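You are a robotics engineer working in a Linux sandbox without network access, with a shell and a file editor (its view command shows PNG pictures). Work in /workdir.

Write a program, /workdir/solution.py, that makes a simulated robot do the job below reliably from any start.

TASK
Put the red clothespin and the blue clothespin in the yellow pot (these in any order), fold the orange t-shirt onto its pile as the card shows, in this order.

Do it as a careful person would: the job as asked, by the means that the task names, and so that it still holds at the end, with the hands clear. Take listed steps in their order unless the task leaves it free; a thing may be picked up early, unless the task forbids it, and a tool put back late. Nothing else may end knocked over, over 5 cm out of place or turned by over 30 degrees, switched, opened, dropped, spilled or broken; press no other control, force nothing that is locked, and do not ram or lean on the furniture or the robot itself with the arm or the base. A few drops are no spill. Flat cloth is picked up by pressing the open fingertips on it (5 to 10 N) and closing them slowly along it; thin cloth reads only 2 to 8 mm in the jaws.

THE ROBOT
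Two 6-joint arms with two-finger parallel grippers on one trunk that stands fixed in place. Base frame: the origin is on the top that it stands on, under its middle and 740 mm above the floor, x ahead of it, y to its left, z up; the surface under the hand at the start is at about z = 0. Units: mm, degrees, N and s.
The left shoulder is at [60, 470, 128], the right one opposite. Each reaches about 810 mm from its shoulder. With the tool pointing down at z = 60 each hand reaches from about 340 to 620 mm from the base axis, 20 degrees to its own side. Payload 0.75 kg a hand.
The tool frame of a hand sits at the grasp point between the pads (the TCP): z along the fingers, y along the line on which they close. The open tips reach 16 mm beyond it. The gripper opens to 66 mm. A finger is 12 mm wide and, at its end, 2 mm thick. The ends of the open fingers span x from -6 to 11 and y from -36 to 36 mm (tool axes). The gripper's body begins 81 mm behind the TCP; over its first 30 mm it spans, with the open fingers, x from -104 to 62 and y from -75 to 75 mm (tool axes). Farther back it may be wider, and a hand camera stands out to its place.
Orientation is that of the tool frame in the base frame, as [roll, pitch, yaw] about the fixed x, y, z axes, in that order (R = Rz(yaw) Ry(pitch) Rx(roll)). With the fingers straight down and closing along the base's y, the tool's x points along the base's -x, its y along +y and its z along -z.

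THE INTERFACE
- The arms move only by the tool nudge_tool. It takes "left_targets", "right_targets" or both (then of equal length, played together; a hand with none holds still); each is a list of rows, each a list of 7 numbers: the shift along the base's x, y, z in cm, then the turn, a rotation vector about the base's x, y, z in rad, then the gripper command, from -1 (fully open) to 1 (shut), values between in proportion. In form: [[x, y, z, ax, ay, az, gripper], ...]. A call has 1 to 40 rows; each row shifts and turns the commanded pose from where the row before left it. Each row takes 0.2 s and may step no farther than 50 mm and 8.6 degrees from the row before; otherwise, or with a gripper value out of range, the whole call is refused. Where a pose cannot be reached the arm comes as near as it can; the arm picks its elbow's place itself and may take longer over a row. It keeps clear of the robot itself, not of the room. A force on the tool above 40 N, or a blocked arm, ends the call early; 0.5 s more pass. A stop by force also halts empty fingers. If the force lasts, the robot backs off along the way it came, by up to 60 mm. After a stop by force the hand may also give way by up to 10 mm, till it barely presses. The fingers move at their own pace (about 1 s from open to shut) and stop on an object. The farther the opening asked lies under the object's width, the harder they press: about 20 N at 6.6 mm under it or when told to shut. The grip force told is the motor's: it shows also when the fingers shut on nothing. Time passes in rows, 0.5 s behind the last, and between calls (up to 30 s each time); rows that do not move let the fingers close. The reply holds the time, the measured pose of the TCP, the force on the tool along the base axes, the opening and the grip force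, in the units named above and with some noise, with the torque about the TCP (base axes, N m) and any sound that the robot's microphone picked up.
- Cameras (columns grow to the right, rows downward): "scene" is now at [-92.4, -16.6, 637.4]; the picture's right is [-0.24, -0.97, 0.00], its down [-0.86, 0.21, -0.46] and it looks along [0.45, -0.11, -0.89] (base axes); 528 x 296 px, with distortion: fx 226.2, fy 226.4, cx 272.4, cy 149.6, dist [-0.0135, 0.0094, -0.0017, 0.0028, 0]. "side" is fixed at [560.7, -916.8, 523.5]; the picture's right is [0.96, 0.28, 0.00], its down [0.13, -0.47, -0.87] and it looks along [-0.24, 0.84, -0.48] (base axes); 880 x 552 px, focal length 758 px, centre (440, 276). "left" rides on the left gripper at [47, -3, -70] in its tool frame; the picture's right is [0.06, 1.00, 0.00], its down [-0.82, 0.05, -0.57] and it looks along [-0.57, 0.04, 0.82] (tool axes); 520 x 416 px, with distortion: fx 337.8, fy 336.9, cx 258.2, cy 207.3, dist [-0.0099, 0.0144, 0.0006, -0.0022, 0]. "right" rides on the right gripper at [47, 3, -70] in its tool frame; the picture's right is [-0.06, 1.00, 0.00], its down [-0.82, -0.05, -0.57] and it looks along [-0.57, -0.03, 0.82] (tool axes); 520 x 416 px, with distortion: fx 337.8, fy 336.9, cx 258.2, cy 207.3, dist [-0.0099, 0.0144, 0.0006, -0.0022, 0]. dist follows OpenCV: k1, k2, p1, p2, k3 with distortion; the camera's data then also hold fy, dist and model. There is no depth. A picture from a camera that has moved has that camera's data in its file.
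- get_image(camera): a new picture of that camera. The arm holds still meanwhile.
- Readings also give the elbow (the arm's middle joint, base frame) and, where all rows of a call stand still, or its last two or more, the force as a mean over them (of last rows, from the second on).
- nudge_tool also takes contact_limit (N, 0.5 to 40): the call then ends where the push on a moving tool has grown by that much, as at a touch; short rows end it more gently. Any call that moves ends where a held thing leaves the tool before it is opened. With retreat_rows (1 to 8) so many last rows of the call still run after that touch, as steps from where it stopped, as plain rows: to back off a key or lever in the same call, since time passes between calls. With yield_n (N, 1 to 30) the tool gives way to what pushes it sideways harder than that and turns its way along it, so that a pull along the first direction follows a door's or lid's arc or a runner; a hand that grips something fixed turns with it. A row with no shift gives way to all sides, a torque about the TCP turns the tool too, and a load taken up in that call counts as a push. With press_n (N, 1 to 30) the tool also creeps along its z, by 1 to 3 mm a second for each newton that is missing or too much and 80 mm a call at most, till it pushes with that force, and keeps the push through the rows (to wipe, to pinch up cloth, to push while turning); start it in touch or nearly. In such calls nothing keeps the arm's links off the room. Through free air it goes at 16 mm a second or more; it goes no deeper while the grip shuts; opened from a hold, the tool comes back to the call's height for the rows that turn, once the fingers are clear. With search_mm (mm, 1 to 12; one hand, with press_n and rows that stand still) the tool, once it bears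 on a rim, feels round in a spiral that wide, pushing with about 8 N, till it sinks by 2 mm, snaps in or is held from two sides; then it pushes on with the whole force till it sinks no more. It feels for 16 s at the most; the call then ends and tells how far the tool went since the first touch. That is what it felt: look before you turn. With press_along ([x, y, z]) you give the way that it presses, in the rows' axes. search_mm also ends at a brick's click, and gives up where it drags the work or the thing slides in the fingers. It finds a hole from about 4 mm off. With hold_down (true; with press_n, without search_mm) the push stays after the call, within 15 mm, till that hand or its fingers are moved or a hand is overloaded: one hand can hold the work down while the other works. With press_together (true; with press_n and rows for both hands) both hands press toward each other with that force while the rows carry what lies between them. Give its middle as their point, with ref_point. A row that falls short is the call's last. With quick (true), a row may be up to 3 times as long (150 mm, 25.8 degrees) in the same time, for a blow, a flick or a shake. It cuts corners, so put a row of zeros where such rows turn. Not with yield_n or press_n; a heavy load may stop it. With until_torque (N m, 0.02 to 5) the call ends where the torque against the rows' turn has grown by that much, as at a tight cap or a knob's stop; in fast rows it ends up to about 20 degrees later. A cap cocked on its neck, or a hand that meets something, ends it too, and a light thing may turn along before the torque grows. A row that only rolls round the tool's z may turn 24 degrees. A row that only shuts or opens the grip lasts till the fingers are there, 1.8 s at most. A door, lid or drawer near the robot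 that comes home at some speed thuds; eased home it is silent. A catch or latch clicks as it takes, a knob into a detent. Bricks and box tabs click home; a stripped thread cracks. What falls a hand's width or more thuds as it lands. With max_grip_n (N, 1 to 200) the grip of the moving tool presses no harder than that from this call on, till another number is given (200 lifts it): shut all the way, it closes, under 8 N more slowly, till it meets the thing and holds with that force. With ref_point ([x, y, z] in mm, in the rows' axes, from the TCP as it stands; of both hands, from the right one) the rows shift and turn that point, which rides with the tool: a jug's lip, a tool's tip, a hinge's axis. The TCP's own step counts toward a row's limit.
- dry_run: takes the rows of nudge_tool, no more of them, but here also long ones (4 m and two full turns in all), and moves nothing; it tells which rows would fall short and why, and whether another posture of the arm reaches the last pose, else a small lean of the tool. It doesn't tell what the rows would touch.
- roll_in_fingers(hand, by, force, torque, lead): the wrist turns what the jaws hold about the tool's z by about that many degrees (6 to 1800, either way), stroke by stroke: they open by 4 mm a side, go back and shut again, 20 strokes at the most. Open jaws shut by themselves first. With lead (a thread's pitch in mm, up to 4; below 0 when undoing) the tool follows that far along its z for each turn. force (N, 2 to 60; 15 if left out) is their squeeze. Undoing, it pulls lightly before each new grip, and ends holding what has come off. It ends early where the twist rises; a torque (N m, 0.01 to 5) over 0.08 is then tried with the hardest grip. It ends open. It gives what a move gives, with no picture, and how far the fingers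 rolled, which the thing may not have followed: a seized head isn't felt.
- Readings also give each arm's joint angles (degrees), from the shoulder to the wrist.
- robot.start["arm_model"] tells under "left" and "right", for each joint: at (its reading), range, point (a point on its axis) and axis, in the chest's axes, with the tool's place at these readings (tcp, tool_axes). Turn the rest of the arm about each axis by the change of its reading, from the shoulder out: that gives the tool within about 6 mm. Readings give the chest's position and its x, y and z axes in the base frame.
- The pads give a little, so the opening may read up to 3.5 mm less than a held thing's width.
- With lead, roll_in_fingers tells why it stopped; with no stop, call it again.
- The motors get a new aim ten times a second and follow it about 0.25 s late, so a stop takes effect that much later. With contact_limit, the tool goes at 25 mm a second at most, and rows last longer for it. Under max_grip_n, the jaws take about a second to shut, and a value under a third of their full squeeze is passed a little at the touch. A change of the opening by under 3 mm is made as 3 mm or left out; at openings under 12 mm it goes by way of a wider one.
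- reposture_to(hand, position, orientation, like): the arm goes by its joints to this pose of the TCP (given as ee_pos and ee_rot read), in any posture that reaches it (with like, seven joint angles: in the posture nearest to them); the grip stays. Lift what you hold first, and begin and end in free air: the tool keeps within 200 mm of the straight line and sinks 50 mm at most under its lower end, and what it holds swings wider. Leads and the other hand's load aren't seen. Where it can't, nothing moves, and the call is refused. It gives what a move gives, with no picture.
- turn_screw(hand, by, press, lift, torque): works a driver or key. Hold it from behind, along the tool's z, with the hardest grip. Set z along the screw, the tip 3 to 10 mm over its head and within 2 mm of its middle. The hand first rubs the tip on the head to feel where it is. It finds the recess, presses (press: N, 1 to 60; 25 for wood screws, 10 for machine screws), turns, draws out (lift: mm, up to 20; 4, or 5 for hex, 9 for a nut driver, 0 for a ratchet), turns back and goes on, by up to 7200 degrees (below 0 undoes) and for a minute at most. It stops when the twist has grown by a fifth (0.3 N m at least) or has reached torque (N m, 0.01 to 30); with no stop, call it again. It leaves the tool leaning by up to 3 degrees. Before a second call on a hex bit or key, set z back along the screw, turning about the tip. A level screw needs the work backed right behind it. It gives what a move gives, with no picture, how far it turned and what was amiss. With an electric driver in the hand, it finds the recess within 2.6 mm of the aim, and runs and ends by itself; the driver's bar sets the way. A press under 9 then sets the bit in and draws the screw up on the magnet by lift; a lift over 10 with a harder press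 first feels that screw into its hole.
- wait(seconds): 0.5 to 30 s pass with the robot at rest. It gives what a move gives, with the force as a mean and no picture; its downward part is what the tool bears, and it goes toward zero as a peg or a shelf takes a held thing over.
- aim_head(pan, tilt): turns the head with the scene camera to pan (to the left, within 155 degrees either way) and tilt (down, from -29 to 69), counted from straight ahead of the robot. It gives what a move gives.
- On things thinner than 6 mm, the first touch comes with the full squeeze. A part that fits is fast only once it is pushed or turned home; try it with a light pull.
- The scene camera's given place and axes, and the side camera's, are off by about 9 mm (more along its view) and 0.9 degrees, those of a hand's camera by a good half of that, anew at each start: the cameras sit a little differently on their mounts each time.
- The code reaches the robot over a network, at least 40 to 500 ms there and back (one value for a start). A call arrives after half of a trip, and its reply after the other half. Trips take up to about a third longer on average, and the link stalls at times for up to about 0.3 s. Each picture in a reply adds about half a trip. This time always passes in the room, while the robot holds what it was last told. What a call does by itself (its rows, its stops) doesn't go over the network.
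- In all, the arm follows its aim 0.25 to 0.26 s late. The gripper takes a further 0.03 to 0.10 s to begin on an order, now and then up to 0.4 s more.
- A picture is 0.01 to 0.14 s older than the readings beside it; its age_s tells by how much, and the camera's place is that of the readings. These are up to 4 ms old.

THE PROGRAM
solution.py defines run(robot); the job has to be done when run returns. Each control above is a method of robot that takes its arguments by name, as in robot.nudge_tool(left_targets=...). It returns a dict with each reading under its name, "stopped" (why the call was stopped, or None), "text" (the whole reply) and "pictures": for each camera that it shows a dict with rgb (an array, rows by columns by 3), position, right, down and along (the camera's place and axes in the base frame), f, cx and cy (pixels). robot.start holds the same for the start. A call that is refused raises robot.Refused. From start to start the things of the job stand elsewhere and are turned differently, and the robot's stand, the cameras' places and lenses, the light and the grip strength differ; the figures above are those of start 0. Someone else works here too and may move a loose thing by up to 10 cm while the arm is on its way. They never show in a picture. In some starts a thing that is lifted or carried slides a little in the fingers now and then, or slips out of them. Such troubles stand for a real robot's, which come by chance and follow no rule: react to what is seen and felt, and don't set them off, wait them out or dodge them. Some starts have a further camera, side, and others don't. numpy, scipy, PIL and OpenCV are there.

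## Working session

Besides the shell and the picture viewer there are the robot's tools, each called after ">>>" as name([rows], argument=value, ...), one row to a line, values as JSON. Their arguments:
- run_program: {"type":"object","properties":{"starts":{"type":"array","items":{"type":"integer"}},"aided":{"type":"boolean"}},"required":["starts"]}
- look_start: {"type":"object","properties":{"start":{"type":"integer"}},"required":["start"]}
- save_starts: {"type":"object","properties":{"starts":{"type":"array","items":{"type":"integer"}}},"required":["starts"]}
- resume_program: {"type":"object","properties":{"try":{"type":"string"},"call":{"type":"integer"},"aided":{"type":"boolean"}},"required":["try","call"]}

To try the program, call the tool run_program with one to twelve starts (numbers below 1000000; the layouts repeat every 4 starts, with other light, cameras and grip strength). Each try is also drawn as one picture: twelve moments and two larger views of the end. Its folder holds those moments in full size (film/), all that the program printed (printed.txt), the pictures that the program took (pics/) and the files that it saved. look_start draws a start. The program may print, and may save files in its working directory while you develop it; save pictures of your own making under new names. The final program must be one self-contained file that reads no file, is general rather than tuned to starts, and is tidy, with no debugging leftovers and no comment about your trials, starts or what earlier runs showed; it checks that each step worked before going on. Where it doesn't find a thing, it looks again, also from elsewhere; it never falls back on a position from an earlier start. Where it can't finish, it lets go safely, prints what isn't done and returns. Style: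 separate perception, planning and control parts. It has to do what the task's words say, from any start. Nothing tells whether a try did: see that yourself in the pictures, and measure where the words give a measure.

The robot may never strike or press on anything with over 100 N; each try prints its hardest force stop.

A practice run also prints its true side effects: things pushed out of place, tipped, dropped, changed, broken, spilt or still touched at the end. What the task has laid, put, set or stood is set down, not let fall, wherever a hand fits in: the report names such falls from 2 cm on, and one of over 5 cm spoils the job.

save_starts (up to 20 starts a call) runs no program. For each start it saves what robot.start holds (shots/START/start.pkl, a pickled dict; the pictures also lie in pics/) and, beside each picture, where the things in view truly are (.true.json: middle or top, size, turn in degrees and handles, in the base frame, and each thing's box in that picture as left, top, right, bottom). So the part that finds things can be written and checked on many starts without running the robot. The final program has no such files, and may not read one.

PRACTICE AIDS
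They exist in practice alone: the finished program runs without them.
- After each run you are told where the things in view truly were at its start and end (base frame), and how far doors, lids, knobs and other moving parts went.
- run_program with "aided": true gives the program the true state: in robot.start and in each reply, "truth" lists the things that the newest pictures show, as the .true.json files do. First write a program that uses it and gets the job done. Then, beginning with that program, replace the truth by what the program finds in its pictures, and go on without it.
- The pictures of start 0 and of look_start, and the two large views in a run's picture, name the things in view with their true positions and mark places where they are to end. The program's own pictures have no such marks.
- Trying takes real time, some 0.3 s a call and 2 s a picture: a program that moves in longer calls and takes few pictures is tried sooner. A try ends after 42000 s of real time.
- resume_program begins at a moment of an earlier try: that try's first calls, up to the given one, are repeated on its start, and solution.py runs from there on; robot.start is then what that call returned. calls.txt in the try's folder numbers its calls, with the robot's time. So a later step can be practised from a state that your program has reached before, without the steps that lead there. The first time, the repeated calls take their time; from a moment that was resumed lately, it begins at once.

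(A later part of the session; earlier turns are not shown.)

>>> run_program(starts=[44,45,46,47,48,49,50,51,52,53,54,55], aided=true)

```text
start 44: the program ran to its end; ended at 338 s after 200 calls; force stops 0; side effects: none; picture: runs/024_start44/film.png
truly, at the start (base frame, mm): red clothespin middle [393.0, -392.0, 9.0], turned 75.0 degrees; yellow pot top [259.0, -334.0, 4.0], turned 101.0 degrees; blue clothespin middle [389.0, -339.0, 9.0], turned 91.0 degrees; orange t-shirt middle [283.0, -14.0, 33.0], its own corners (two of the hem, then the upper outer ends) [[362.0, -7.0, 1.0], [290.0, -19.0, 1.0], [232.0, 85.0, 1.0], [337.0, -90.0, 1.0]], the middle of its top edge [197.0, 9.0, 5.0], 20% lying open; pot middle [259.0, -334.0, 20.0], turned 101.0 degrees; folded green t-shirt middle [298.0, 400.0, 31.0], turned 88.0 degrees; folded blue t-shirt middle [288.0, 399.0, 10.0], turned 85.0 degrees; folding card middle [-160.0, 5.0, 133.0], turned 91.0 degrees
truly, at the end (base frame, mm): red clothespin middle [261.0, -351.0, 13.0], turned 101.0 degrees; yellow pot top [259.0, -334.0, 4.0], turned 101.0 degrees; blue clothespin middle [254.0, -320.0, 13.0], turned 101.0 degrees; orange t-shirt middle [302.0, 419.0, 56.0], its own corners (two of the hem, then the upper outer ends) [[195.0, 368.0, 50.0], [226.0, 494.0, 48.0], [247.0, 497.0, 61.0], [233.0, 369.0, 65.0]], the middle of its top edge [190.0, 435.0, 43.0], 27% lying open; folded green t-shirt middle [298.0, 413.0, 31.0], turned 87.0 degrees; pot middle [259.0, -334.0, 20.0], turned 101.0 degrees; folded blue t-shirt middle [287.0, 414.0, 10.0], turned 85.0 degrees

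start 45: the program ran to its end; ended at 384 s after 240 calls; force stops 0; side effects: none; picture: runs/024_start45/film.png
truly, at the start (base frame, mm): red clothespin middle [408.0, -382.0, 9.0], turned 75.0 degrees; yellow pot top [251.0, -377.0, 4.0], turned 71.0 degrees; blue clothespin middle [385.0, -325.0, 9.0], turned 90.0 degrees; orange t-shirt middle [284.0, -12.0, 34.0], its own corners (two of the hem, then the upper outer ends) [[278.0, -53.0, 1.0], [258.0, -3.0, 2.0], [277.0, 103.0, 1.0], [343.0, -50.0, 1.0]], the middle of its top edge [276.0, 24.0, 44.0], 18% lying open; pot middle [251.0, -377.0, 20.0], turned 71.0 degrees; folding card middle [-159.0, -24.0, 133.0], turned 90.0 degrees
truly, at the end (base frame, mm): red clothespin middle [244.0, -394.0, 13.0], turned 70.0 degrees; yellow pot top [251.0, -377.0, 4.0], turned 71.0 degrees; blue clothespin middle [257.0, -365.0, 13.0], turned 69.0 degrees; orange t-shirt middle [356.0, 417.0, 54.0], its own corners (two of the hem, then the upper outer ends) [[233.0, 388.0, 44.0], [273.0, 509.0, 51.0], [338.0, 509.0, 59.0], [309.0, 411.0, 55.0]], the middle of its top edge [255.0, 467.0, 56.0], 27% lying open; pot middle [251.0, -377.0, 20.0], turned 71.0 degrees; folded green t-shirt middle [327.0, 424.0, 31.0], turned 66.0 degrees; folded blue t-shirt middle [319.0, 420.0, 10.0], turned 65.0 degrees

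start 46: the program ran to its end; ended at 388 s after 243 calls; force stops 0; side effects: tee pile was pushed out of place; picture: runs/024_start46/film.png
truly, at the start (base frame, mm): red clothespin middle [404.0, -373.0, 9.0], turned 99.0 degrees; yellow pot top [251.0, -357.0, 4.0], turned 81.0 degrees; blue clothespin middle [386.0, -312.0, 9.0], turned 82.0 degrees; orange t-shirt middle [287.0, 14.0, 33.0], its own corners (two of the hem, then the upper outer ends) [[208.0, 7.0, 1.0], [280.0, 19.0, 1.0], [338.0, -85.0, 1.0], [233.0, 90.0, 1.0]], the middle of its top edge [373.0, -9.0, 5.0], 20% lying open; folded green t-shirt middle [369.0, 414.0, 31.0], turned 82.0 degrees; folded blue t-shirt middle [359.0, 417.0, 10.0], turned 79.0 degrees; pot middle [251.0, -357.0, 20.0], turned 81.0 degrees
truly, at the end (base frame, mm): red clothespin middle [249.0, -367.0, 13.0], turned 85.0 degrees; yellow pot top [252.0, -355.0, 4.0], turned 81.0 degrees; blue clothespin middle [254.0, -335.0, 13.0], turned 86.0 degrees; orange t-shirt middle [304.0, 161.0, 56.0], its own corners (two of the hem, then the upper outer ends) [[177.0, 122.0, 45.0], [251.0, 214.0, 43.0], [276.0, 249.0, 59.0], [248.0, 161.0, 61.0]], the middle of its top edge [206.0, 201.0, 43.0], 29% lying open; pot middle [252.0, -355.0, 20.0], turned 81.0 degrees; folded green t-shirt middle [312.0, 149.0, 31.0], turned 77.0 degrees; folded blue t-shirt middle [301.0, 152.0, 10.0], turned 76.0 degrees

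start 47: the program ran to its end; ended at 412 s after 223 calls; force stops 0; side effects: none; picture: runs/024_start47/film.png
truly, at the start (base frame, mm): red clothespin middle [345.0, -358.0, 9.0], turned 103.0 degrees; yellow pot top [180.0, -294.0, 4.0], turned 83.0 degrees; blue clothespin middle [332.0, -272.0, 9.0], turned 76.0 degrees; orange t-shirt middle [236.0, 62.0, 34.0], its own corners (two of the hem, then the upper outer ends) [[242.0, 103.0, 1.0], [262.0, 53.0, 2.0], [243.0, -53.0, 1.0], [177.0, 99.0, 1.0]], the middle of its top edge [244.0, 26.0, 44.0], 18% lying open; folded green t-shirt middle [334.0, 453.0, 31.0], turned 93.0 degrees; folded blue t-shirt middle [324.0, 448.0, 10.0], turned 90.0 degrees; pot middle [180.0, -294.0, 20.0], turned 83.0 degrees
truly, at the end (base frame, mm): red clothespin middle [181.0, -310.0, 13.0], turned 86.0 degrees; yellow pot top [180.0, -294.0, 4.0], turned 83.0 degrees; blue clothespin middle [187.0, -279.0, 13.0], turned 87.0 degrees; orange t-shirt middle [330.0, 478.0, 57.0], its own corners (two of the hem, then the upper outer ends) [[242.0, 420.0, 43.0], [232.0, 529.0, 52.0], [265.0, 535.0, 54.0], [265.0, 430.0, 60.0]], the middle of its top edge [216.0, 487.0, 45.0], 26% lying open; folded green t-shirt middle [322.0, 469.0, 31.0], turned 92.0 degrees; pot middle [180.0, -294.0, 20.0], turned 83.0 degrees; folded blue t-shirt middle [310.0, 463.0, 10.0], turned 91.0 degrees
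truly, parts that move: green mailer left front ear turns from 90 (shut) to 0 (open) degrees: -0 at the start, -0 to -0 on the way, -0 at the end; green mailer left inner wall turns from 90 (shut) to 0 (open) degrees: 0 at the start, 0 to 0 on the way, 0 at the end; green mailer left wall top turns from 90 (shut) to 0 (open) degrees: 0 at the start, 0 to 0 on the way, 0 at the end; green mailer left outer wall turns from 90 (shut) to 0 (open) degrees: -0 at the start, -0 to -0 on the way, -0 at the end; green mailer front wall turns from 90 (shut) to 0 (open) degrees: 0 at the start, 0 to 0 on the way, 0 at the end; green mailer right outer wall turns from 90 (shut) to 0 (open) degrees: -0 at the start, -0 to -0 on the way, -0 at the end; green mailer right front ear turns from 90 (shut) to 0 (open) degrees: -0 at the start, -0 to -0 on the way, -0 at the end; green mailer right inner wall turns from 90 (shut) to 0 (open) degrees: 0 at the start, 0 to 0 on the way, 0 at the end

start 48: the program ran to its end; ended at 381 s after 246 calls; force stops 0; side effects: none; picture: runs/024_start48/film.png
truly, at the start (base frame, mm): red clothespin middle [393.0, -392.0, 9.0], turned 75.0 degrees; yellow pot top [259.0, -334.0, 4.0], turned 101.0 degrees; blue clothespin middle [389.0, -339.0, 9.0], turned 91.0 degrees; orange t-shirt middle [283.0, -14.0, 33.0], its own corners (two of the hem, then the upper outer ends) [[362.0, -7.0, 1.0], [290.0, -19.0, 1.0], [232.0, 85.0, 1.0], [337.0, -90.0, 1.0]], the middle of its top edge [197.0, 9.0, 5.0], 20% lying open; pot middle [259.0, -334.0, 20.0], turned 101.0 degrees; folding card middle [-160.0, 5.0, 133.0], turned 91.0 degrees
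truly, at the end (base frame, mm): red clothespin middle [260.0, -352.0, 13.0], turned 99.0 degrees; yellow pot top [259.0, -334.0, 4.0], turned 101.0 degrees; blue clothespin middle [253.0, -321.0, 13.0], turned 99.0 degrees; orange t-shirt middle [228.0, 16.0, 7.0], its own corners (two of the hem, then the upper outer ends) [[310.0, -179.0, 2.0], [218.0, -207.0, 23.0], [402.0, 93.0, 6.0], [301.0, 186.0, 1.0]], the middle of its top edge [162.0, 184.0, 12.0], 53% lying open; pot middle [259.0, -334.0, 20.0], turned 101.0 degrees; folded blue t-shirt middle [286.0, 415.0, 10.0], turned 84.0 degrees; folded green t-shirt middle [296.0, 415.0, 31.0], turned 84.0 degrees; green mailer left front ear middle [287.0, 81.0, -373.0], turned to -0.0 degrees (shut 90.0, open 0.0); green mailer front wall middle [288.0, 190.0, -373.0], turned to 0.0 degrees (shut 90.0, open 0.0); green mailer left outer wall middle [205.0, 72.0, -373.0], turned to -0.0 degrees (shut 90.0, open 0.0); green mailer left wall top middle [205.0, 40.0, -373.0], turned to 0.0 degrees (shut 90.0, open 0.0)
truly, parts that move: green mailer left inner wall turns from 90 (shut) to 0 (open) degrees: 0 at the start, 0 to 0 on the way, 0 at the end; green mailer left wall top turns from 90 (shut) to 0 (open) degrees: 0 at the start, 0 to 0 on the way, 0 at the end; green mailer left front ear turns from 90 (shut) to 0 (open) degrees: -0 at the start, -0 to -0 on the way, -0 at the end; green mailer left outer wall turns from 90 (shut) to 0 (open) degrees: -0 at the start, -0 to -0 on the way, -0 at the end; green mailer right outer wall turns from 90 (shut) to 0 (open) degrees: -0 at the start, -0 to -0 on the way, -0 at the end; green mailer front wall turns from 90 (shut) to 0 (open) degrees: 0 at the start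, 0 to 0 on the way, 0 at the end; green mailer right inner wall turns from 90 (shut) to 0 (open) degrees: 0 at the start, 0 to 0 on the way, 0 at the end; green mailer right front ear turns from 90 (shut) to 0 (open) degrees: -0 at the start, -0 to -0 on the way, -0 at the end

start 49: the program ran to its end; ended at 448 s after 259 calls; force stops 0; side effects: none; picture: runs/024_start49/film.png
truly, at the start (base frame, mm): red clothespin middle [408.0, -382.0, 9.0], turned 75.0 degrees; yellow pot top [251.0, -377.0, 4.0], turned 71.0 degrees; blue clothespin middle [385.0, -325.0, 9.0], turned 90.0 degrees; orange t-shirt middle [284.0, -12.0, 34.0], its own corners (two of the hem, then the upper outer ends) [[278.0, -53.0, 1.0], [258.0, -3.0, 2.0], [277.0, 103.0, 1.0], [343.0, -50.0, 1.0]], the middle of its top edge [276.0, 24.0, 44.0], 18% lying open; folded green t-shirt middle [318.0, 414.0, 31.0], turned 73.0 degrees; folded blue t-shirt middle [308.0, 412.0, 10.0], turned 70.0 degrees; pot middle [251.0, -377.0, 20.0], turned 71.0 degrees
truly, at the end (base frame, mm): red clothespin middle [244.0, -397.0, 13.0], turned 68.0 degrees; yellow pot top [251.0, -377.0, 4.0], turned 71.0 degrees; blue clothespin middle [255.0, -365.0, 13.0], turned 67.0 degrees; orange t-shirt middle [341.0, 414.0, 56.0], its own corners (two of the hem, then the upper outer ends) [[211.0, 362.0, 40.0], [275.0, 514.0, 49.0], [317.0, 484.0, 60.0], [266.0, 377.0, 57.0]], the middle of its top edge [247.0, 472.0, 44.0], 28% lying open; pot middle [251.0, -377.0, 20.0], turned 71.0 degrees; folded green t-shirt middle [320.0, 423.0, 31.0], turned 66.0 degrees; folded blue t-shirt middle [311.0, 419.0, 10.0], turned 66.0 degrees

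start 50: the program ran to its end; ended at 395 s after 262 calls; force stops 3, the hardest at 40 N; side effects: tee pile was pushed out of place; child tee is still touched; picture: runs/024_start50/film.png
truly, at the start (base frame, mm): red clothespin middle [404.0, -373.0, 9.0], turned 99.0 degrees; yellow pot top [251.0, -357.0, 4.0], turned 81.0 degrees; blue clothespin middle [386.0, -312.0, 9.0], turned 82.0 degrees; orange t-shirt middle [287.0, 14.0, 33.0], its own corners (two of the hem, then the upper outer ends) [[208.0, 7.0, 1.0], [280.0, 19.0, 1.0], [338.0, -85.0, 1.0], [233.0, 90.0, 1.0]], the middle of its top edge [373.0, -9.0, 5.0], 20% lying open; folded green t-shirt middle [369.0, 414.0, 31.0], turned 82.0 degrees; folded blue t-shirt middle [359.0, 417.0, 10.0], turned 79.0 degrees; pot middle [251.0, -357.0, 20.0], turned 81.0 degrees
truly, at the end (base frame, mm): red clothespin middle [248.0, -370.0, 13.0], turned 89.0 degrees; yellow pot top [251.0, -356.0, 4.0], turned 81.0 degrees; blue clothespin middle [252.0, -335.0, 13.0], turned 90.0 degrees; orange t-shirt middle [299.0, -53.0, 143.0], its own corners (two of the hem, then the upper outer ends) [[273.0, -142.0, 18.0], [403.0, 12.0, 11.0], [348.0, -52.0, 75.0], [303.0, -80.0, 146.0]], the middle of its top edge [254.0, -5.0, 146.0], 17% lying open; folded blue t-shirt middle [297.0, 137.0, 10.0], turned 76.0 degrees; folded green t-shirt middle [307.0, 134.0, 31.0], turned 77.0 degrees; pot middle [251.0, -356.0, 20.0], turned 81.0 degrees; folding card middle [-160.0, 28.0, 133.0], turned 91.0 degrees

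start 51: the program ran to its end; ended at 378 s after 248 calls; force stops 0; side effects: child tee is still touched; picture: runs/024_start51/film.png
truly, at the start (base frame, mm): red clothespin middle [345.0, -358.0, 9.0], turned 103.0 degrees; yellow pot top [180.0, -294.0, 4.0], turned 83.0 degrees; blue clothespin middle [332.0, -272.0, 9.0], turned 76.0 degrees; orange t-shirt middle [236.0, 62.0, 34.0], its own corners (two of the hem, then the upper outer ends) [[242.0, 103.0, 1.0], [262.0, 53.0, 2.0], [243.0, -53.0, 1.0], [177.0, 99.0, 1.0]], the middle of its top edge [244.0, 26.0, 44.0], 18% lying open; folded green t-shirt middle [334.0, 453.0, 31.0], turned 93.0 degrees; folded blue t-shirt middle [324.0, 448.0, 10.0], turned 90.0 degrees; pot middle [180.0, -294.0, 20.0], turned 83.0 degrees
truly, at the end (base frame, mm): red clothespin middle [179.0, -313.0, 13.0], turned 86.0 degrees; yellow pot top [180.0, -294.0, 4.0], turned 83.0 degrees; blue clothespin middle [186.0, -280.0, 13.0], turned 86.0 degrees; orange t-shirt middle [208.0, -104.0, 80.0], its own corners (two of the hem, then the upper outer ends) [[192.0, -137.0, 266.0], [166.0, -66.0, 91.0], [349.0, -14.0, 4.0], [256.0, -73.0, 2.0]], the middle of its top edge [225.0, -27.0, 2.0], 22% lying open; pot middle [180.0, -294.0, 20.0], turned 83.0 degrees; drawer tub middle [226.0, -130.0, -357.0], turned 90.0 degrees; green mailer left front ear middle [237.0, 131.0, -373.0], turned to -0.0 degrees (shut 90.0, open 0.0); folding card middle [-196.0, 42.0, 133.0], turned 97.0 degrees
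truly, parts that move: green mailer left front ear turns from 90 (shut) to 0 (open) degrees: -0 at the start, -0 to -0 on the way, -0 at the end; green mailer front wall turns from 90 (shut) to 0 (open) degrees: 0 at the start, 0 to 0 on the way, 0 at the end; green mailer right front ear turns from 90 (shut) to 0 (open) degrees: -0 at the start, -0 to -0 on the way, -0 at the end

start 52: the program ran to its end; ended at 319 s after 181 calls; force stops 0; side effects: none; picture: runs/024_start52/film.png
truly, at the start (base frame, mm): red clothespin middle [393.0, -392.0, 9.0], turned 75.0 degrees; yellow pot top [259.0, -334.0, 4.0], turned 101.0 degrees; blue clothespin middle [389.0, -338.0, 9.0], turned 91.0 degrees; orange t-shirt middle [283.0, -14.0, 33.0], its own corners (two of the hem, then the upper outer ends) [[362.0, -7.0, 1.0], [290.0, -19.0, 1.0], [232.0, 85.0, 1.0], [337.0, -90.0, 1.0]], the middle of its top edge [197.0, 9.0, 5.0], 20% lying open; folded green t-shirt middle [298.0, 400.0, 31.0], turned 88.0 degrees; folded blue t-shirt middle [288.0, 399.0, 10.0], turned 85.0 degrees; pot middle [259.0, -334.0, 20.0], turned 101.0 degrees
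truly, at the end (base frame, mm): red clothespin middle [263.0, -353.0, 13.0], turned 99.0 degrees; yellow pot top [259.0, -334.0, 4.0], turned 101.0 degrees; blue clothespin middle [254.0, -320.0, 13.0], turned 100.0 degrees; orange t-shirt middle [301.0, 416.0, 56.0], its own corners (two of the hem, then the upper outer ends) [[198.0, 367.0, 46.0], [250.0, 494.0, 59.0], [255.0, 501.0, 63.0], [237.0, 382.0, 61.0]], the middle of its top edge [183.0, 436.0, 43.0], 29% lying open; folded green t-shirt middle [295.0, 413.0, 31.0], turned 87.0 degrees; pot middle [259.0, -334.0, 20.0], turned 101.0 degrees; folded blue t-shirt middle [285.0, 413.0, 10.0], turned 86.0 degrees
truly, parts that move: green mailer left inner wall turns from 90 (shut) to 0 (open) degrees: 0 at the start, 0 to 0 on the way, 0 at the end; green mailer left wall top turns from 90 (shut) to 0 (open) degrees: 0 at the start, 0 to 0 on the way, 0 at the end; green mailer left front ear turns from 90 (shut) to 0 (open) degrees: -0 at the start, -0 to -0 on the way, -0 at the end; green mailer left outer wall turns from 90 (shut) to 0 (open) degrees: -0 at the start, -0 to -0 on the way, -0 at the end; green mailer right outer wall turns from 90 (shut) to 0 (open) degrees: -0 at the start, -0 to -0 on the way, -0 at the end; green mailer right wall top turns from 90 (shut) to 0 (open) degrees: 0 at the start, 0 to 0 on the way, 0 at the end; green mailer front wall turns from 90 (shut) to 0 (open) degrees: 0 at the start, 0 to 0 on the way, 0 at the end; green mailer right inner wall turns from 90 (shut) to 0 (open) degrees: 0 at the start, 0 to 0 on the way, 0 at the end

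start 53: the program ran to its end; ended at 368 s after 199 calls; force stops 0; side effects: none; picture: runs/024_start53/film.png
truly, at the start (base frame, mm): red clothespin middle [408.0, -382.0, 9.0], turned 75.0 degrees; yellow pot top [251.0, -377.0, 4.0], turned 71.0 degrees; blue clothespin middle [385.0, -325.0, 9.0], turned 90.0 degrees; orange t-shirt middle [284.0, -12.0, 34.0], its own corners (two of the hem, then the upper outer ends) [[278.0, -53.0, 1.0], [258.0, -3.0, 2.0], [277.0, 103.0, 1.0], [343.0, -50.0, 1.0]], the middle of its top edge [276.0, 24.0, 44.0], 18% lying open; folded green t-shirt middle [318.0, 414.0, 31.0], turned 73.0 degrees; pot middle [251.0, -377.0, 20.0], turned 71.0 degrees; folded blue t-shirt middle [308.0, 412.0, 10.0], turned 70.0 degrees
truly, at the end (base frame, mm): red clothespin middle [245.0, -396.0, 13.0], turned 69.0 degrees; yellow pot top [251.0, -377.0, 4.0], turned 71.0 degrees; blue clothespin middle [259.0, -367.0, 13.0], turned 69.0 degrees; orange t-shirt middle [336.0, 412.0, 55.0], its own corners (two of the hem, then the upper outer ends) [[206.0, 367.0, 50.0], [278.0, 511.0, 47.0], [299.0, 491.0, 66.0], [273.0, 395.0, 60.0]], the middle of its top edge [236.0, 457.0, 44.0], 29% lying open; pot middle [251.0, -377.0, 20.0], turned 71.0 degrees; folded green t-shirt middle [321.0, 422.0, 31.0], turned 66.0 degrees; folded blue t-shirt middle [312.0, 419.0, 10.0], turned 65.0 degrees

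start 54: the program ran to its end; ended at 408 s after 270 calls; force stops 8, the hardest at 40 N; side effects: tee pile was pushed out of place; picture: runs/024_start54/film.png
truly, at the start (base frame, mm): red clothespin middle [404.0, -373.0, 9.0], turned 99.0 degrees; yellow pot top [251.0, -357.0, 4.0], turned 81.0 degrees; blue clothespin middle [386.0, -312.0, 9.0], turned 82.0 degrees; orange t-shirt middle [287.0, 14.0, 33.0], its own corners (two of the hem, then the upper outer ends) [[208.0, 7.0, 1.0], [280.0, 19.0, 1.0], [338.0, -85.0, 1.0], [233.0, 90.0, 1.0]], the middle of its top edge [373.0, -9.0, 5.0], 20% lying open; folded green t-shirt middle [369.0, 414.0, 31.0], turned 82.0 degrees; folded blue t-shirt middle [359.0, 417.0, 10.0], turned 79.0 degrees; pot middle [251.0, -357.0, 20.0], turned 81.0 degrees
truly, at the end (base frame, mm): red clothespin middle [249.0, -370.0, 13.0], turned 87.0 degrees; yellow pot top [251.0, -357.0, 4.0], turned 81.0 degrees; blue clothespin middle [255.0, -338.0, 13.0], turned 85.0 degrees; orange t-shirt middle [299.0, 142.0, 56.0], its own corners (two of the hem, then the upper outer ends) [[183.0, 129.0, 58.0], [235.0, 212.0, 43.0], [267.0, 227.0, 69.0], [233.0, 125.0, 60.0]], the middle of its top edge [201.0, 179.0, 46.0], 28% lying open; folded blue t-shirt middle [296.0, 139.0, 10.0], turned 73.0 degrees; folded green t-shirt middle [306.0, 139.0, 31.0], turned 73.0 degrees; pot middle [251.0, -357.0, 20.0], turned 81.0 degrees; folding card middle [-160.0, 28.0, 133.0], turned 91.0 degrees

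start 55: the program ran to its end; ended at 432 s after 262 calls; force stops 0; side effects: none; picture: runs/024_start55/film.png
truly, at the start (base frame, mm): red clothespin middle [345.0, -358.0, 9.0], turned 103.0 degrees; yellow pot top [180.0, -294.0, 4.0], turned 83.0 degrees; blue clothespin middle [332.0, -272.0, 9.0], turned 76.0 degrees; orange t-shirt middle [236.0, 61.0, 34.0], its own corners (two of the hem, then the upper outer ends) [[242.0, 103.0, 1.0], [262.0, 53.0, 2.0], [243.0, -53.0, 1.0], [177.0, 99.0, 1.0]], the middle of its top edge [244.0, 26.0, 44.0], 18% lying open; folded green t-shirt middle [334.0, 453.0, 31.0], turned 93.0 degrees; folded blue t-shirt middle [324.0, 448.0, 10.0], turned 90.0 degrees; pot middle [180.0, -294.0, 20.0], turned 83.0 degrees
truly, at the end (base frame, mm): red clothespin middle [182.0, -314.0, 13.0], turned 82.0 degrees; yellow pot top [180.0, -294.0, 4.0], turned 83.0 degrees; blue clothespin middle [187.0, -279.0, 13.0], turned 83.0 degrees; orange t-shirt middle [338.0, 476.0, 58.0], its own corners (two of the hem, then the upper outer ends) [[244.0, 407.0, 43.0], [260.0, 523.0, 47.0], [281.0, 530.0, 68.0], [265.0, 463.0, 69.0]], the middle of its top edge [220.0, 487.0, 43.0], 28% lying open; pot middle [180.0, -294.0, 20.0], turned 83.0 degrees; folded green t-shirt middle [332.0, 466.0, 31.0], turned 92.0 degrees; folded blue t-shirt middle [319.0, 461.0, 10.0], turned 91.0 degrees
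truly, parts that move: green mailer left front ear turns from 90 (shut) to 0 (open) degrees: -0 at the start, -0 to -0 on the way, -0 at the end; green mailer front wall turns from 90 (shut) to 0 (open) degrees: 0 at the start, 0 to 0 on the way, 0 at the end; green mailer right front ear turns from 90 (shut) to 0 (open) degrees: -0 at the start, -0 to -0 on the way, -0 at the end
```

```bash
cd /workdir; cat lg.py; for s in 44 45 46 47 48 49 50 51 52 53 54 55; do echo "== $s"; grep -h 'packet\|on pile\|>>\|!!\|TIME' runs/024_start$s/log.txt | sed 's/T\[\[.*open/open/' | cut -c1-210 | head -14; done
```

```text
import sys,re,glob
run=sys.argv[1]
for d in sorted(glob.glob(f'runs/{run}_start*'),key=lambda s:int(s.split('start')[1])):
    if sys.argv[2:] and d.split('start')[1] not in sys.argv[2:]: continue
    o=[]
    for l in open(d+'/log.txt'):
        w=l.split(); n=w[0][1:]; t=' '.join(w[3:])
        if t.startswith('camera'): o.append('cam'+w[-3]+'/'+w[-1])
        elif t.startswith('fit'): o.append('#%s F%s'%(n,w[4]))
        elif t.startswith('hang'): o.append('H'+w[5]+w[4])
        elif t.startswith('pinch {'): o.append('P'+''.join(re.findall(r'([lr]):G',t)))
        elif t.startswith('pinched False'): o.append('MISS')
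        elif t.startswith(('flat','print')): o.append(w[3]+w[4][0])
        elif t.startswith('wrinkles'): o.append('w'+w[4])
        elif t.startswith(('>>','!!')): o.append('['+t.replace('>> trouble: ','')[:50]+']')
        elif t.startswith('TIME'): o.append('TIME'+w[1]+w[2])
        elif t.startswith('strip'): o.append('S')
        elif t.startswith('push'): o.append('push')
        elif t.startswith(('misfit','on pile')): o.append('#'+n+' '+t.split(' T[')[0])
    print(d.split('_')[1],' '.join(o))
== 44
#163 t267 r76 packet (2 8 9) (225 222 227) open 0.24 top 58
#185 t313 r94 on pile (21 12 6) box([285,138] -4 229x183) box([285,133] -3 208x172) open 0.27 top 78
#200 t337 r97 >> Done.
== 45
#203 t322 r104 packet (1 10 5) (229 227 228) open 0.25 top 57
#225 t361 r119 on pile (9 24 7) box([272,136] -3 210x183) box([255,136] -7 210x173) open 0.26 top 78
#240 t384 r122 >> Done.
== 46
#121 t180 r46 >> trouble: the fingers found no cloth
#220 t349 r113 packet (5 6 8) (224 220 219) open 0.26 top 53
#242 t388 r121 on pile (33 30 9) box([299,161] -18 217x206) box([315,151] -13 210x173) open 0.29 top 81
#243 t388 r121 >> trouble: the t-shirt does not lie neatly on the p
#243 t388 r121 TIME
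== 47
#180 t322 r98 packet (2 3 9) (221 216 219) open 0.26 top 50
#202 t371 r117 on pile (21 13 6) box([319,151] -7 234x179) box([318,142] -9 212x176) open 0.26 top 81
#223 t410 r121 >> Done.
== 48
#165 t243 r72 packet (2 6 9) (226 221 223) open 0.26 top 59
#187 t282 r83 on pile (43 49 18) box([272,118] -11 220x214) box([286,130] -3 209x171) open 0.31 top 75
#188 t282 r83 >> trouble: the t-shirt does not lie neatly on the p
#246 t381 r120 TIME
== 49
#222 t379 r116 packet (1 11 9) (229 225 228) open 0.24 top 62
#244 t422 r126 on pile (24 25 8) box([267,126] -4 216x197) box([257,137] -6 212x173) open 0.27 top 77
#259 t447 r130 >> Done.
== 50
#203 t300 r90 packet (7 9 10) (230 222 223) open 0.25 top 65
#225 t338 r104 on pile (40 36 11) box([302,137] -22 223x211) box([314,134] -14 208x172) open 0.30 top 85
#226 t338 r104 >> trouble: the t-shirt does not lie neatly on the p
#232 t346 r105   !! stopped in row 5 (right hand): the force on the tool passed its limit at 40 N (the readings are from after the stop); the commanded pose is now the measured one [] r [295,34,11] e[15,29,-5] 
#232 t346 r105 >> trouble: stopped in row 5 (right hand): the force
#238 t355 r105   !! stopped in row 3 (right hand): the force on the tool passed its limit at 40 N (the readings are from after the stop); the commanded pose is now the measured one [] r [287,17,11] e[9,11,12] L
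#238 t355 r105 >> trouble: stopped in row 3 (right hand): the force
#244 t364 r106   !! stopped in row 3 (right hand): the force on the tool passed its limit at 40 N (the readings are from after the stop); the commanded pose is now the measured one [] r [289,16,11] e[10,10,9] L
#244 t364 r106 >> trouble: stopped in row 3 (right hand): the force
#259 t393 r118   !! None [('left ', 'row 11 (row 11: the arm would meet the other arm; short by 11.0 mm and 2.0 degrees)')] l [201,-62,158] e[-169,3,-382] L7 g2.8 | r [288,13,11] e[0,-2,0] L32 g65.8
#259 t393 r118 >> trouble: a pose was out of reach
#261 t395 r119   !! None [('right', 'row 1 (row 1: the arm would meet the other arm; short by 42.0 mm and 0.0 degrees)')] l [204,-62,157] e[2,0,-1] L7 g2.8 | r [288,14,11] e[0,-2,0] L32 g65.8
#261 t395 r119 >> trouble: a pose was out of reach
#262 t395 r120 TIME
== 51
#186 t276 r84 packet (5 10 7) (204 206 208) open 0.27 top 53
#209 t314 r97 on pile (41 33 8) box([314,172] -5 252x178) box([318,160] -10 211x175) open 0.28 top 80
#210 t314 r97 >> trouble: the t-shirt does not lie neatly on the p
#248 t378 r120 TIME
== 52
#144 t248 r71 packet (2 0 13) (218 213 216) open 0.27 top 59
#166 t293 r86 on pile (19 24 9) box([272,146] -8 231x184) box([283,149] -5 212x173) open 0.29 top 80
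#181 t318 r90 >> Done.
== 53
#162 t292 r82 packet (6 1 7) (222 218 216) open 0.25 top 52
#184 t340 r97 on pile (22 19 15) box([261,126] -6 217x193) box([257,133] -5 209x171) open 0.28 top 77
#199 t367 r102 >> Done.
== 54
#203 t302 r89 packet (9 9 13) (232 224 223) open 0.24 top 52
#225 t341 r103 on pile (24 22 7) box([296,145] -19 210x195) box([311,142] -15 207x171) open 0.28 top 81
#230 t347 r103   !! stopped in row 3 (right hand): the force on the tool passed its limit at 40 N (the readings are from after the stop); the commanded pose is now the measured one [] r [277,22,10] e[2,8,-2] L3
#230 t347 r103 >> trouble: stopped in row 3 (right hand): the force
#236 t357 r104   !! stopped in row 3 (right hand): the force on the tool passed its limit at 40 N (the readings are from after the stop); the commanded pose is now the measured one [] r [278,19,11] e[5,5,11] L3
#236 t357 r104 >> trouble: stopped in row 3 (right hand): the force
#242 t366 r104   !! stopped in row 4 (right hand): the force on the tool passed its limit at 40 N (the readings are from after the stop); the commanded pose is now the measured one [] r [281,29,11] e[9,15,11] L
#242 t366 r104 >> trouble: stopped in row 4 (right hand): the force
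#248 t376 r105   !! stopped in row 3 (right hand): the force on the tool passed its limit at 40 N (the readings are from after the stop); the commanded pose is now the measured one [] r [277,21,11] e[5,11,10] L
#248 t376 r105 >> trouble: stopped in row 3 (right hand): the force
#252 t380 r105   !! stopped in row 3 (right hand): the force on the tool passed its limit at 40 N (the readings are from after the stop); the commanded pose is now the measured one [] r [276,21,11] e[1,9,8] L32
#252 t380 r105 >> trouble: stopped in row 3 (right hand): the force
#258 t389 r106   !! stopped in row 3 (right hand): the force on the tool passed its limit at 40 N (the readings are from after the stop); the commanded pose is now the measured one [] r [281,23,11] e[9,10,10] L
#258 t389 r106 >> trouble: stopped in row 3 (right hand): the force
== 55
#79 t111 r23   !! stopped in row 15 (left hand): the held thing left the tool; the commanded pose is now the measured one [] l [520,268,308] e[355,78,23] L18 g0.0 | r [524,-192,311] e[260,-196,307] L28 g3.1
#79 t111 r23 >> trouble: stopped in row 15 (left hand): the held 
#225 t371 r123 packet (1 0 8) (220 216 219) open 0.27 top 53
#247 t409 r131 on pile (31 17 6) box([315,155] -10 239x181) box([314,148] -10 208x173) open 0.28 top 82
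#262 t431 r134 >> Done.
```

```bash
cd /workdir; K=0.9 COLS=6 ./py onp.py 024
```

```text
44 185 mid [5. 5.] corners [[111, 83], [-99, 93], [-94, -87], [97, -85]] top 78.0 z 56.0
45 225 mid [28.  6.] corners [[121, 92], [-90, 72], [-64, -96], [129, -75]] top 78.0 z 55.0
46 242 mid [-10.  10.] corners [[100, 85], [-99, 112], [-118, -87], [79, -85]] top 81.0 z 56.0
47 202 mid [ 8. 10.] corners [[108, 90], [-123, 67], [-90, -82], [111, -68]] top 81.0 z 57.0
48 187 mid [ 1. -5.] corners [[109, 84], [-78, 107], [-110, -105], [87, -93]] top 75.0 z 51.0
49 244 mid [23.  1.] corners [[118, 89], [-95, 72], [-74, -106], [120, -75]] top 77.0 z 56.0
50 225 mid [-2.  8.] corners [[116, 91], [-94, 98], [-129, -80], [87, -77]] top 85.0 z 55.0
51 209 mid [-1. 13.] corners [[100, 97], [-118, 90], [-106, -90], [93, -64]] top 80.0 z 58.0
52 166 mid [6. 3.] corners [[114, 83], [-125, 70], [-109, -84], [98, -91]] top 80.0 z 56.0
53 184 mid [16. -3.] corners [[115, 87], [-103, 56], [-77, -116], [121, -83]] top 77.0 z 55.0
54 225 mid [-8.  1.] corners [[93, 85], [-108, 87], [-118, -84], [88, -89]] top 81.0 z 56.0
55 247 mid [ 6. 10.] corners [[109, 94], [-111, 89], [-97, -84], [95, -79]] top 82.0 z 58.0
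```

View /workdir/tmp/a.png

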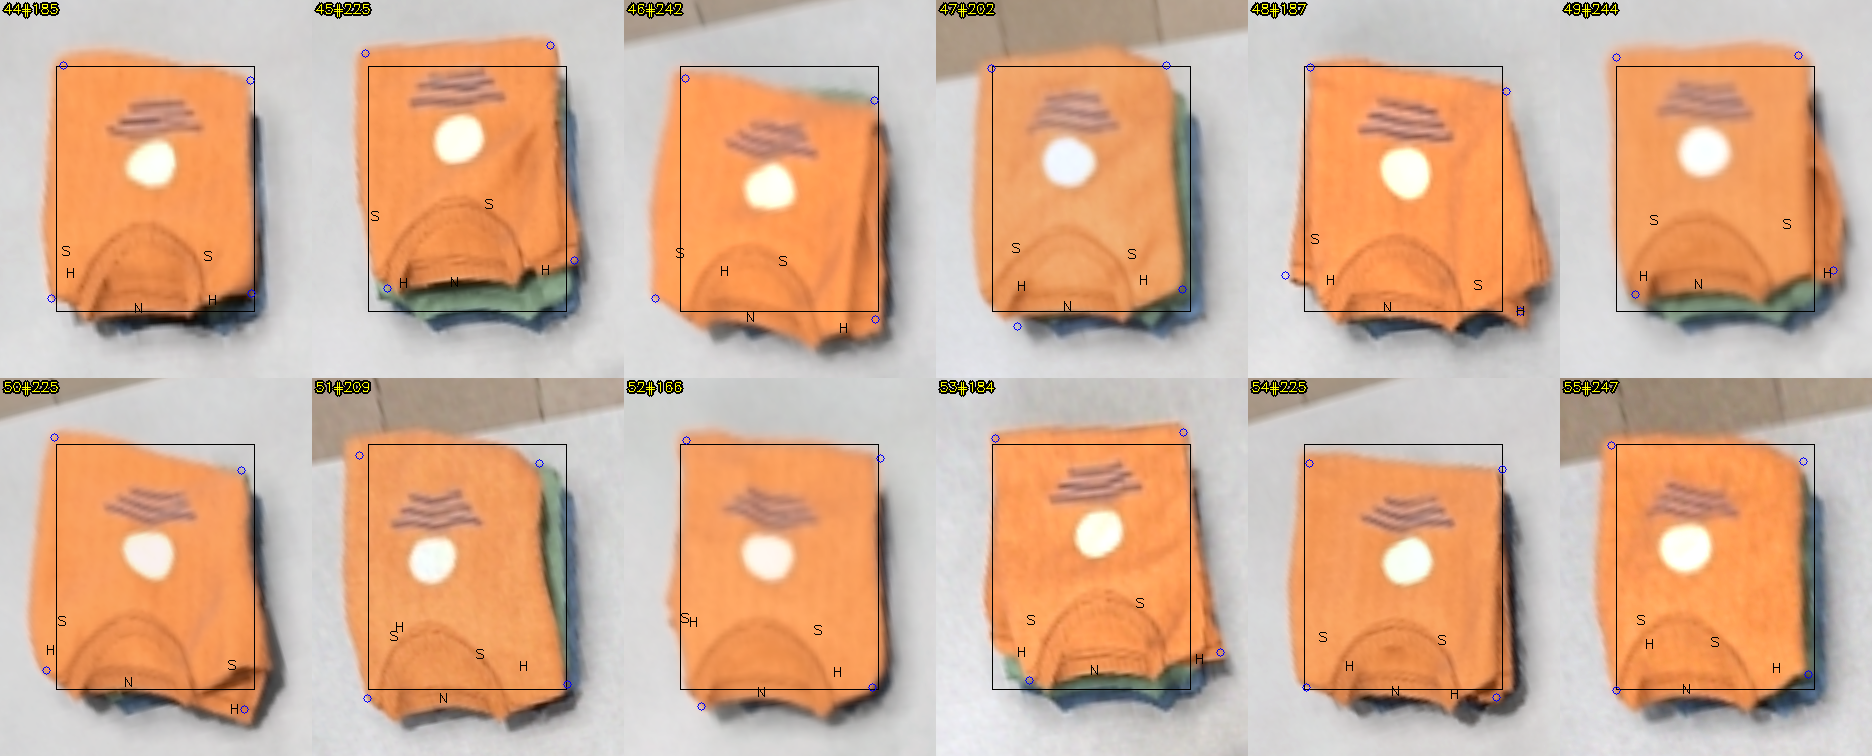

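```bash
cd /workdir && wc -l p/*.py && cat mkp.sh
```

```text
  109 p/1geometry.py
  430 p/2perception.py
  420 p/3planning.py
  195 p/4control.py
  332 p/5task.py
   80 p/dev.py
 1566 total
#!/bin/bash
# mkp.sh [extra files]: builds solution.py from p/
cd /workdir; cat p/[1-5]*.py "$@" > ${OUT:-solution.py}
```

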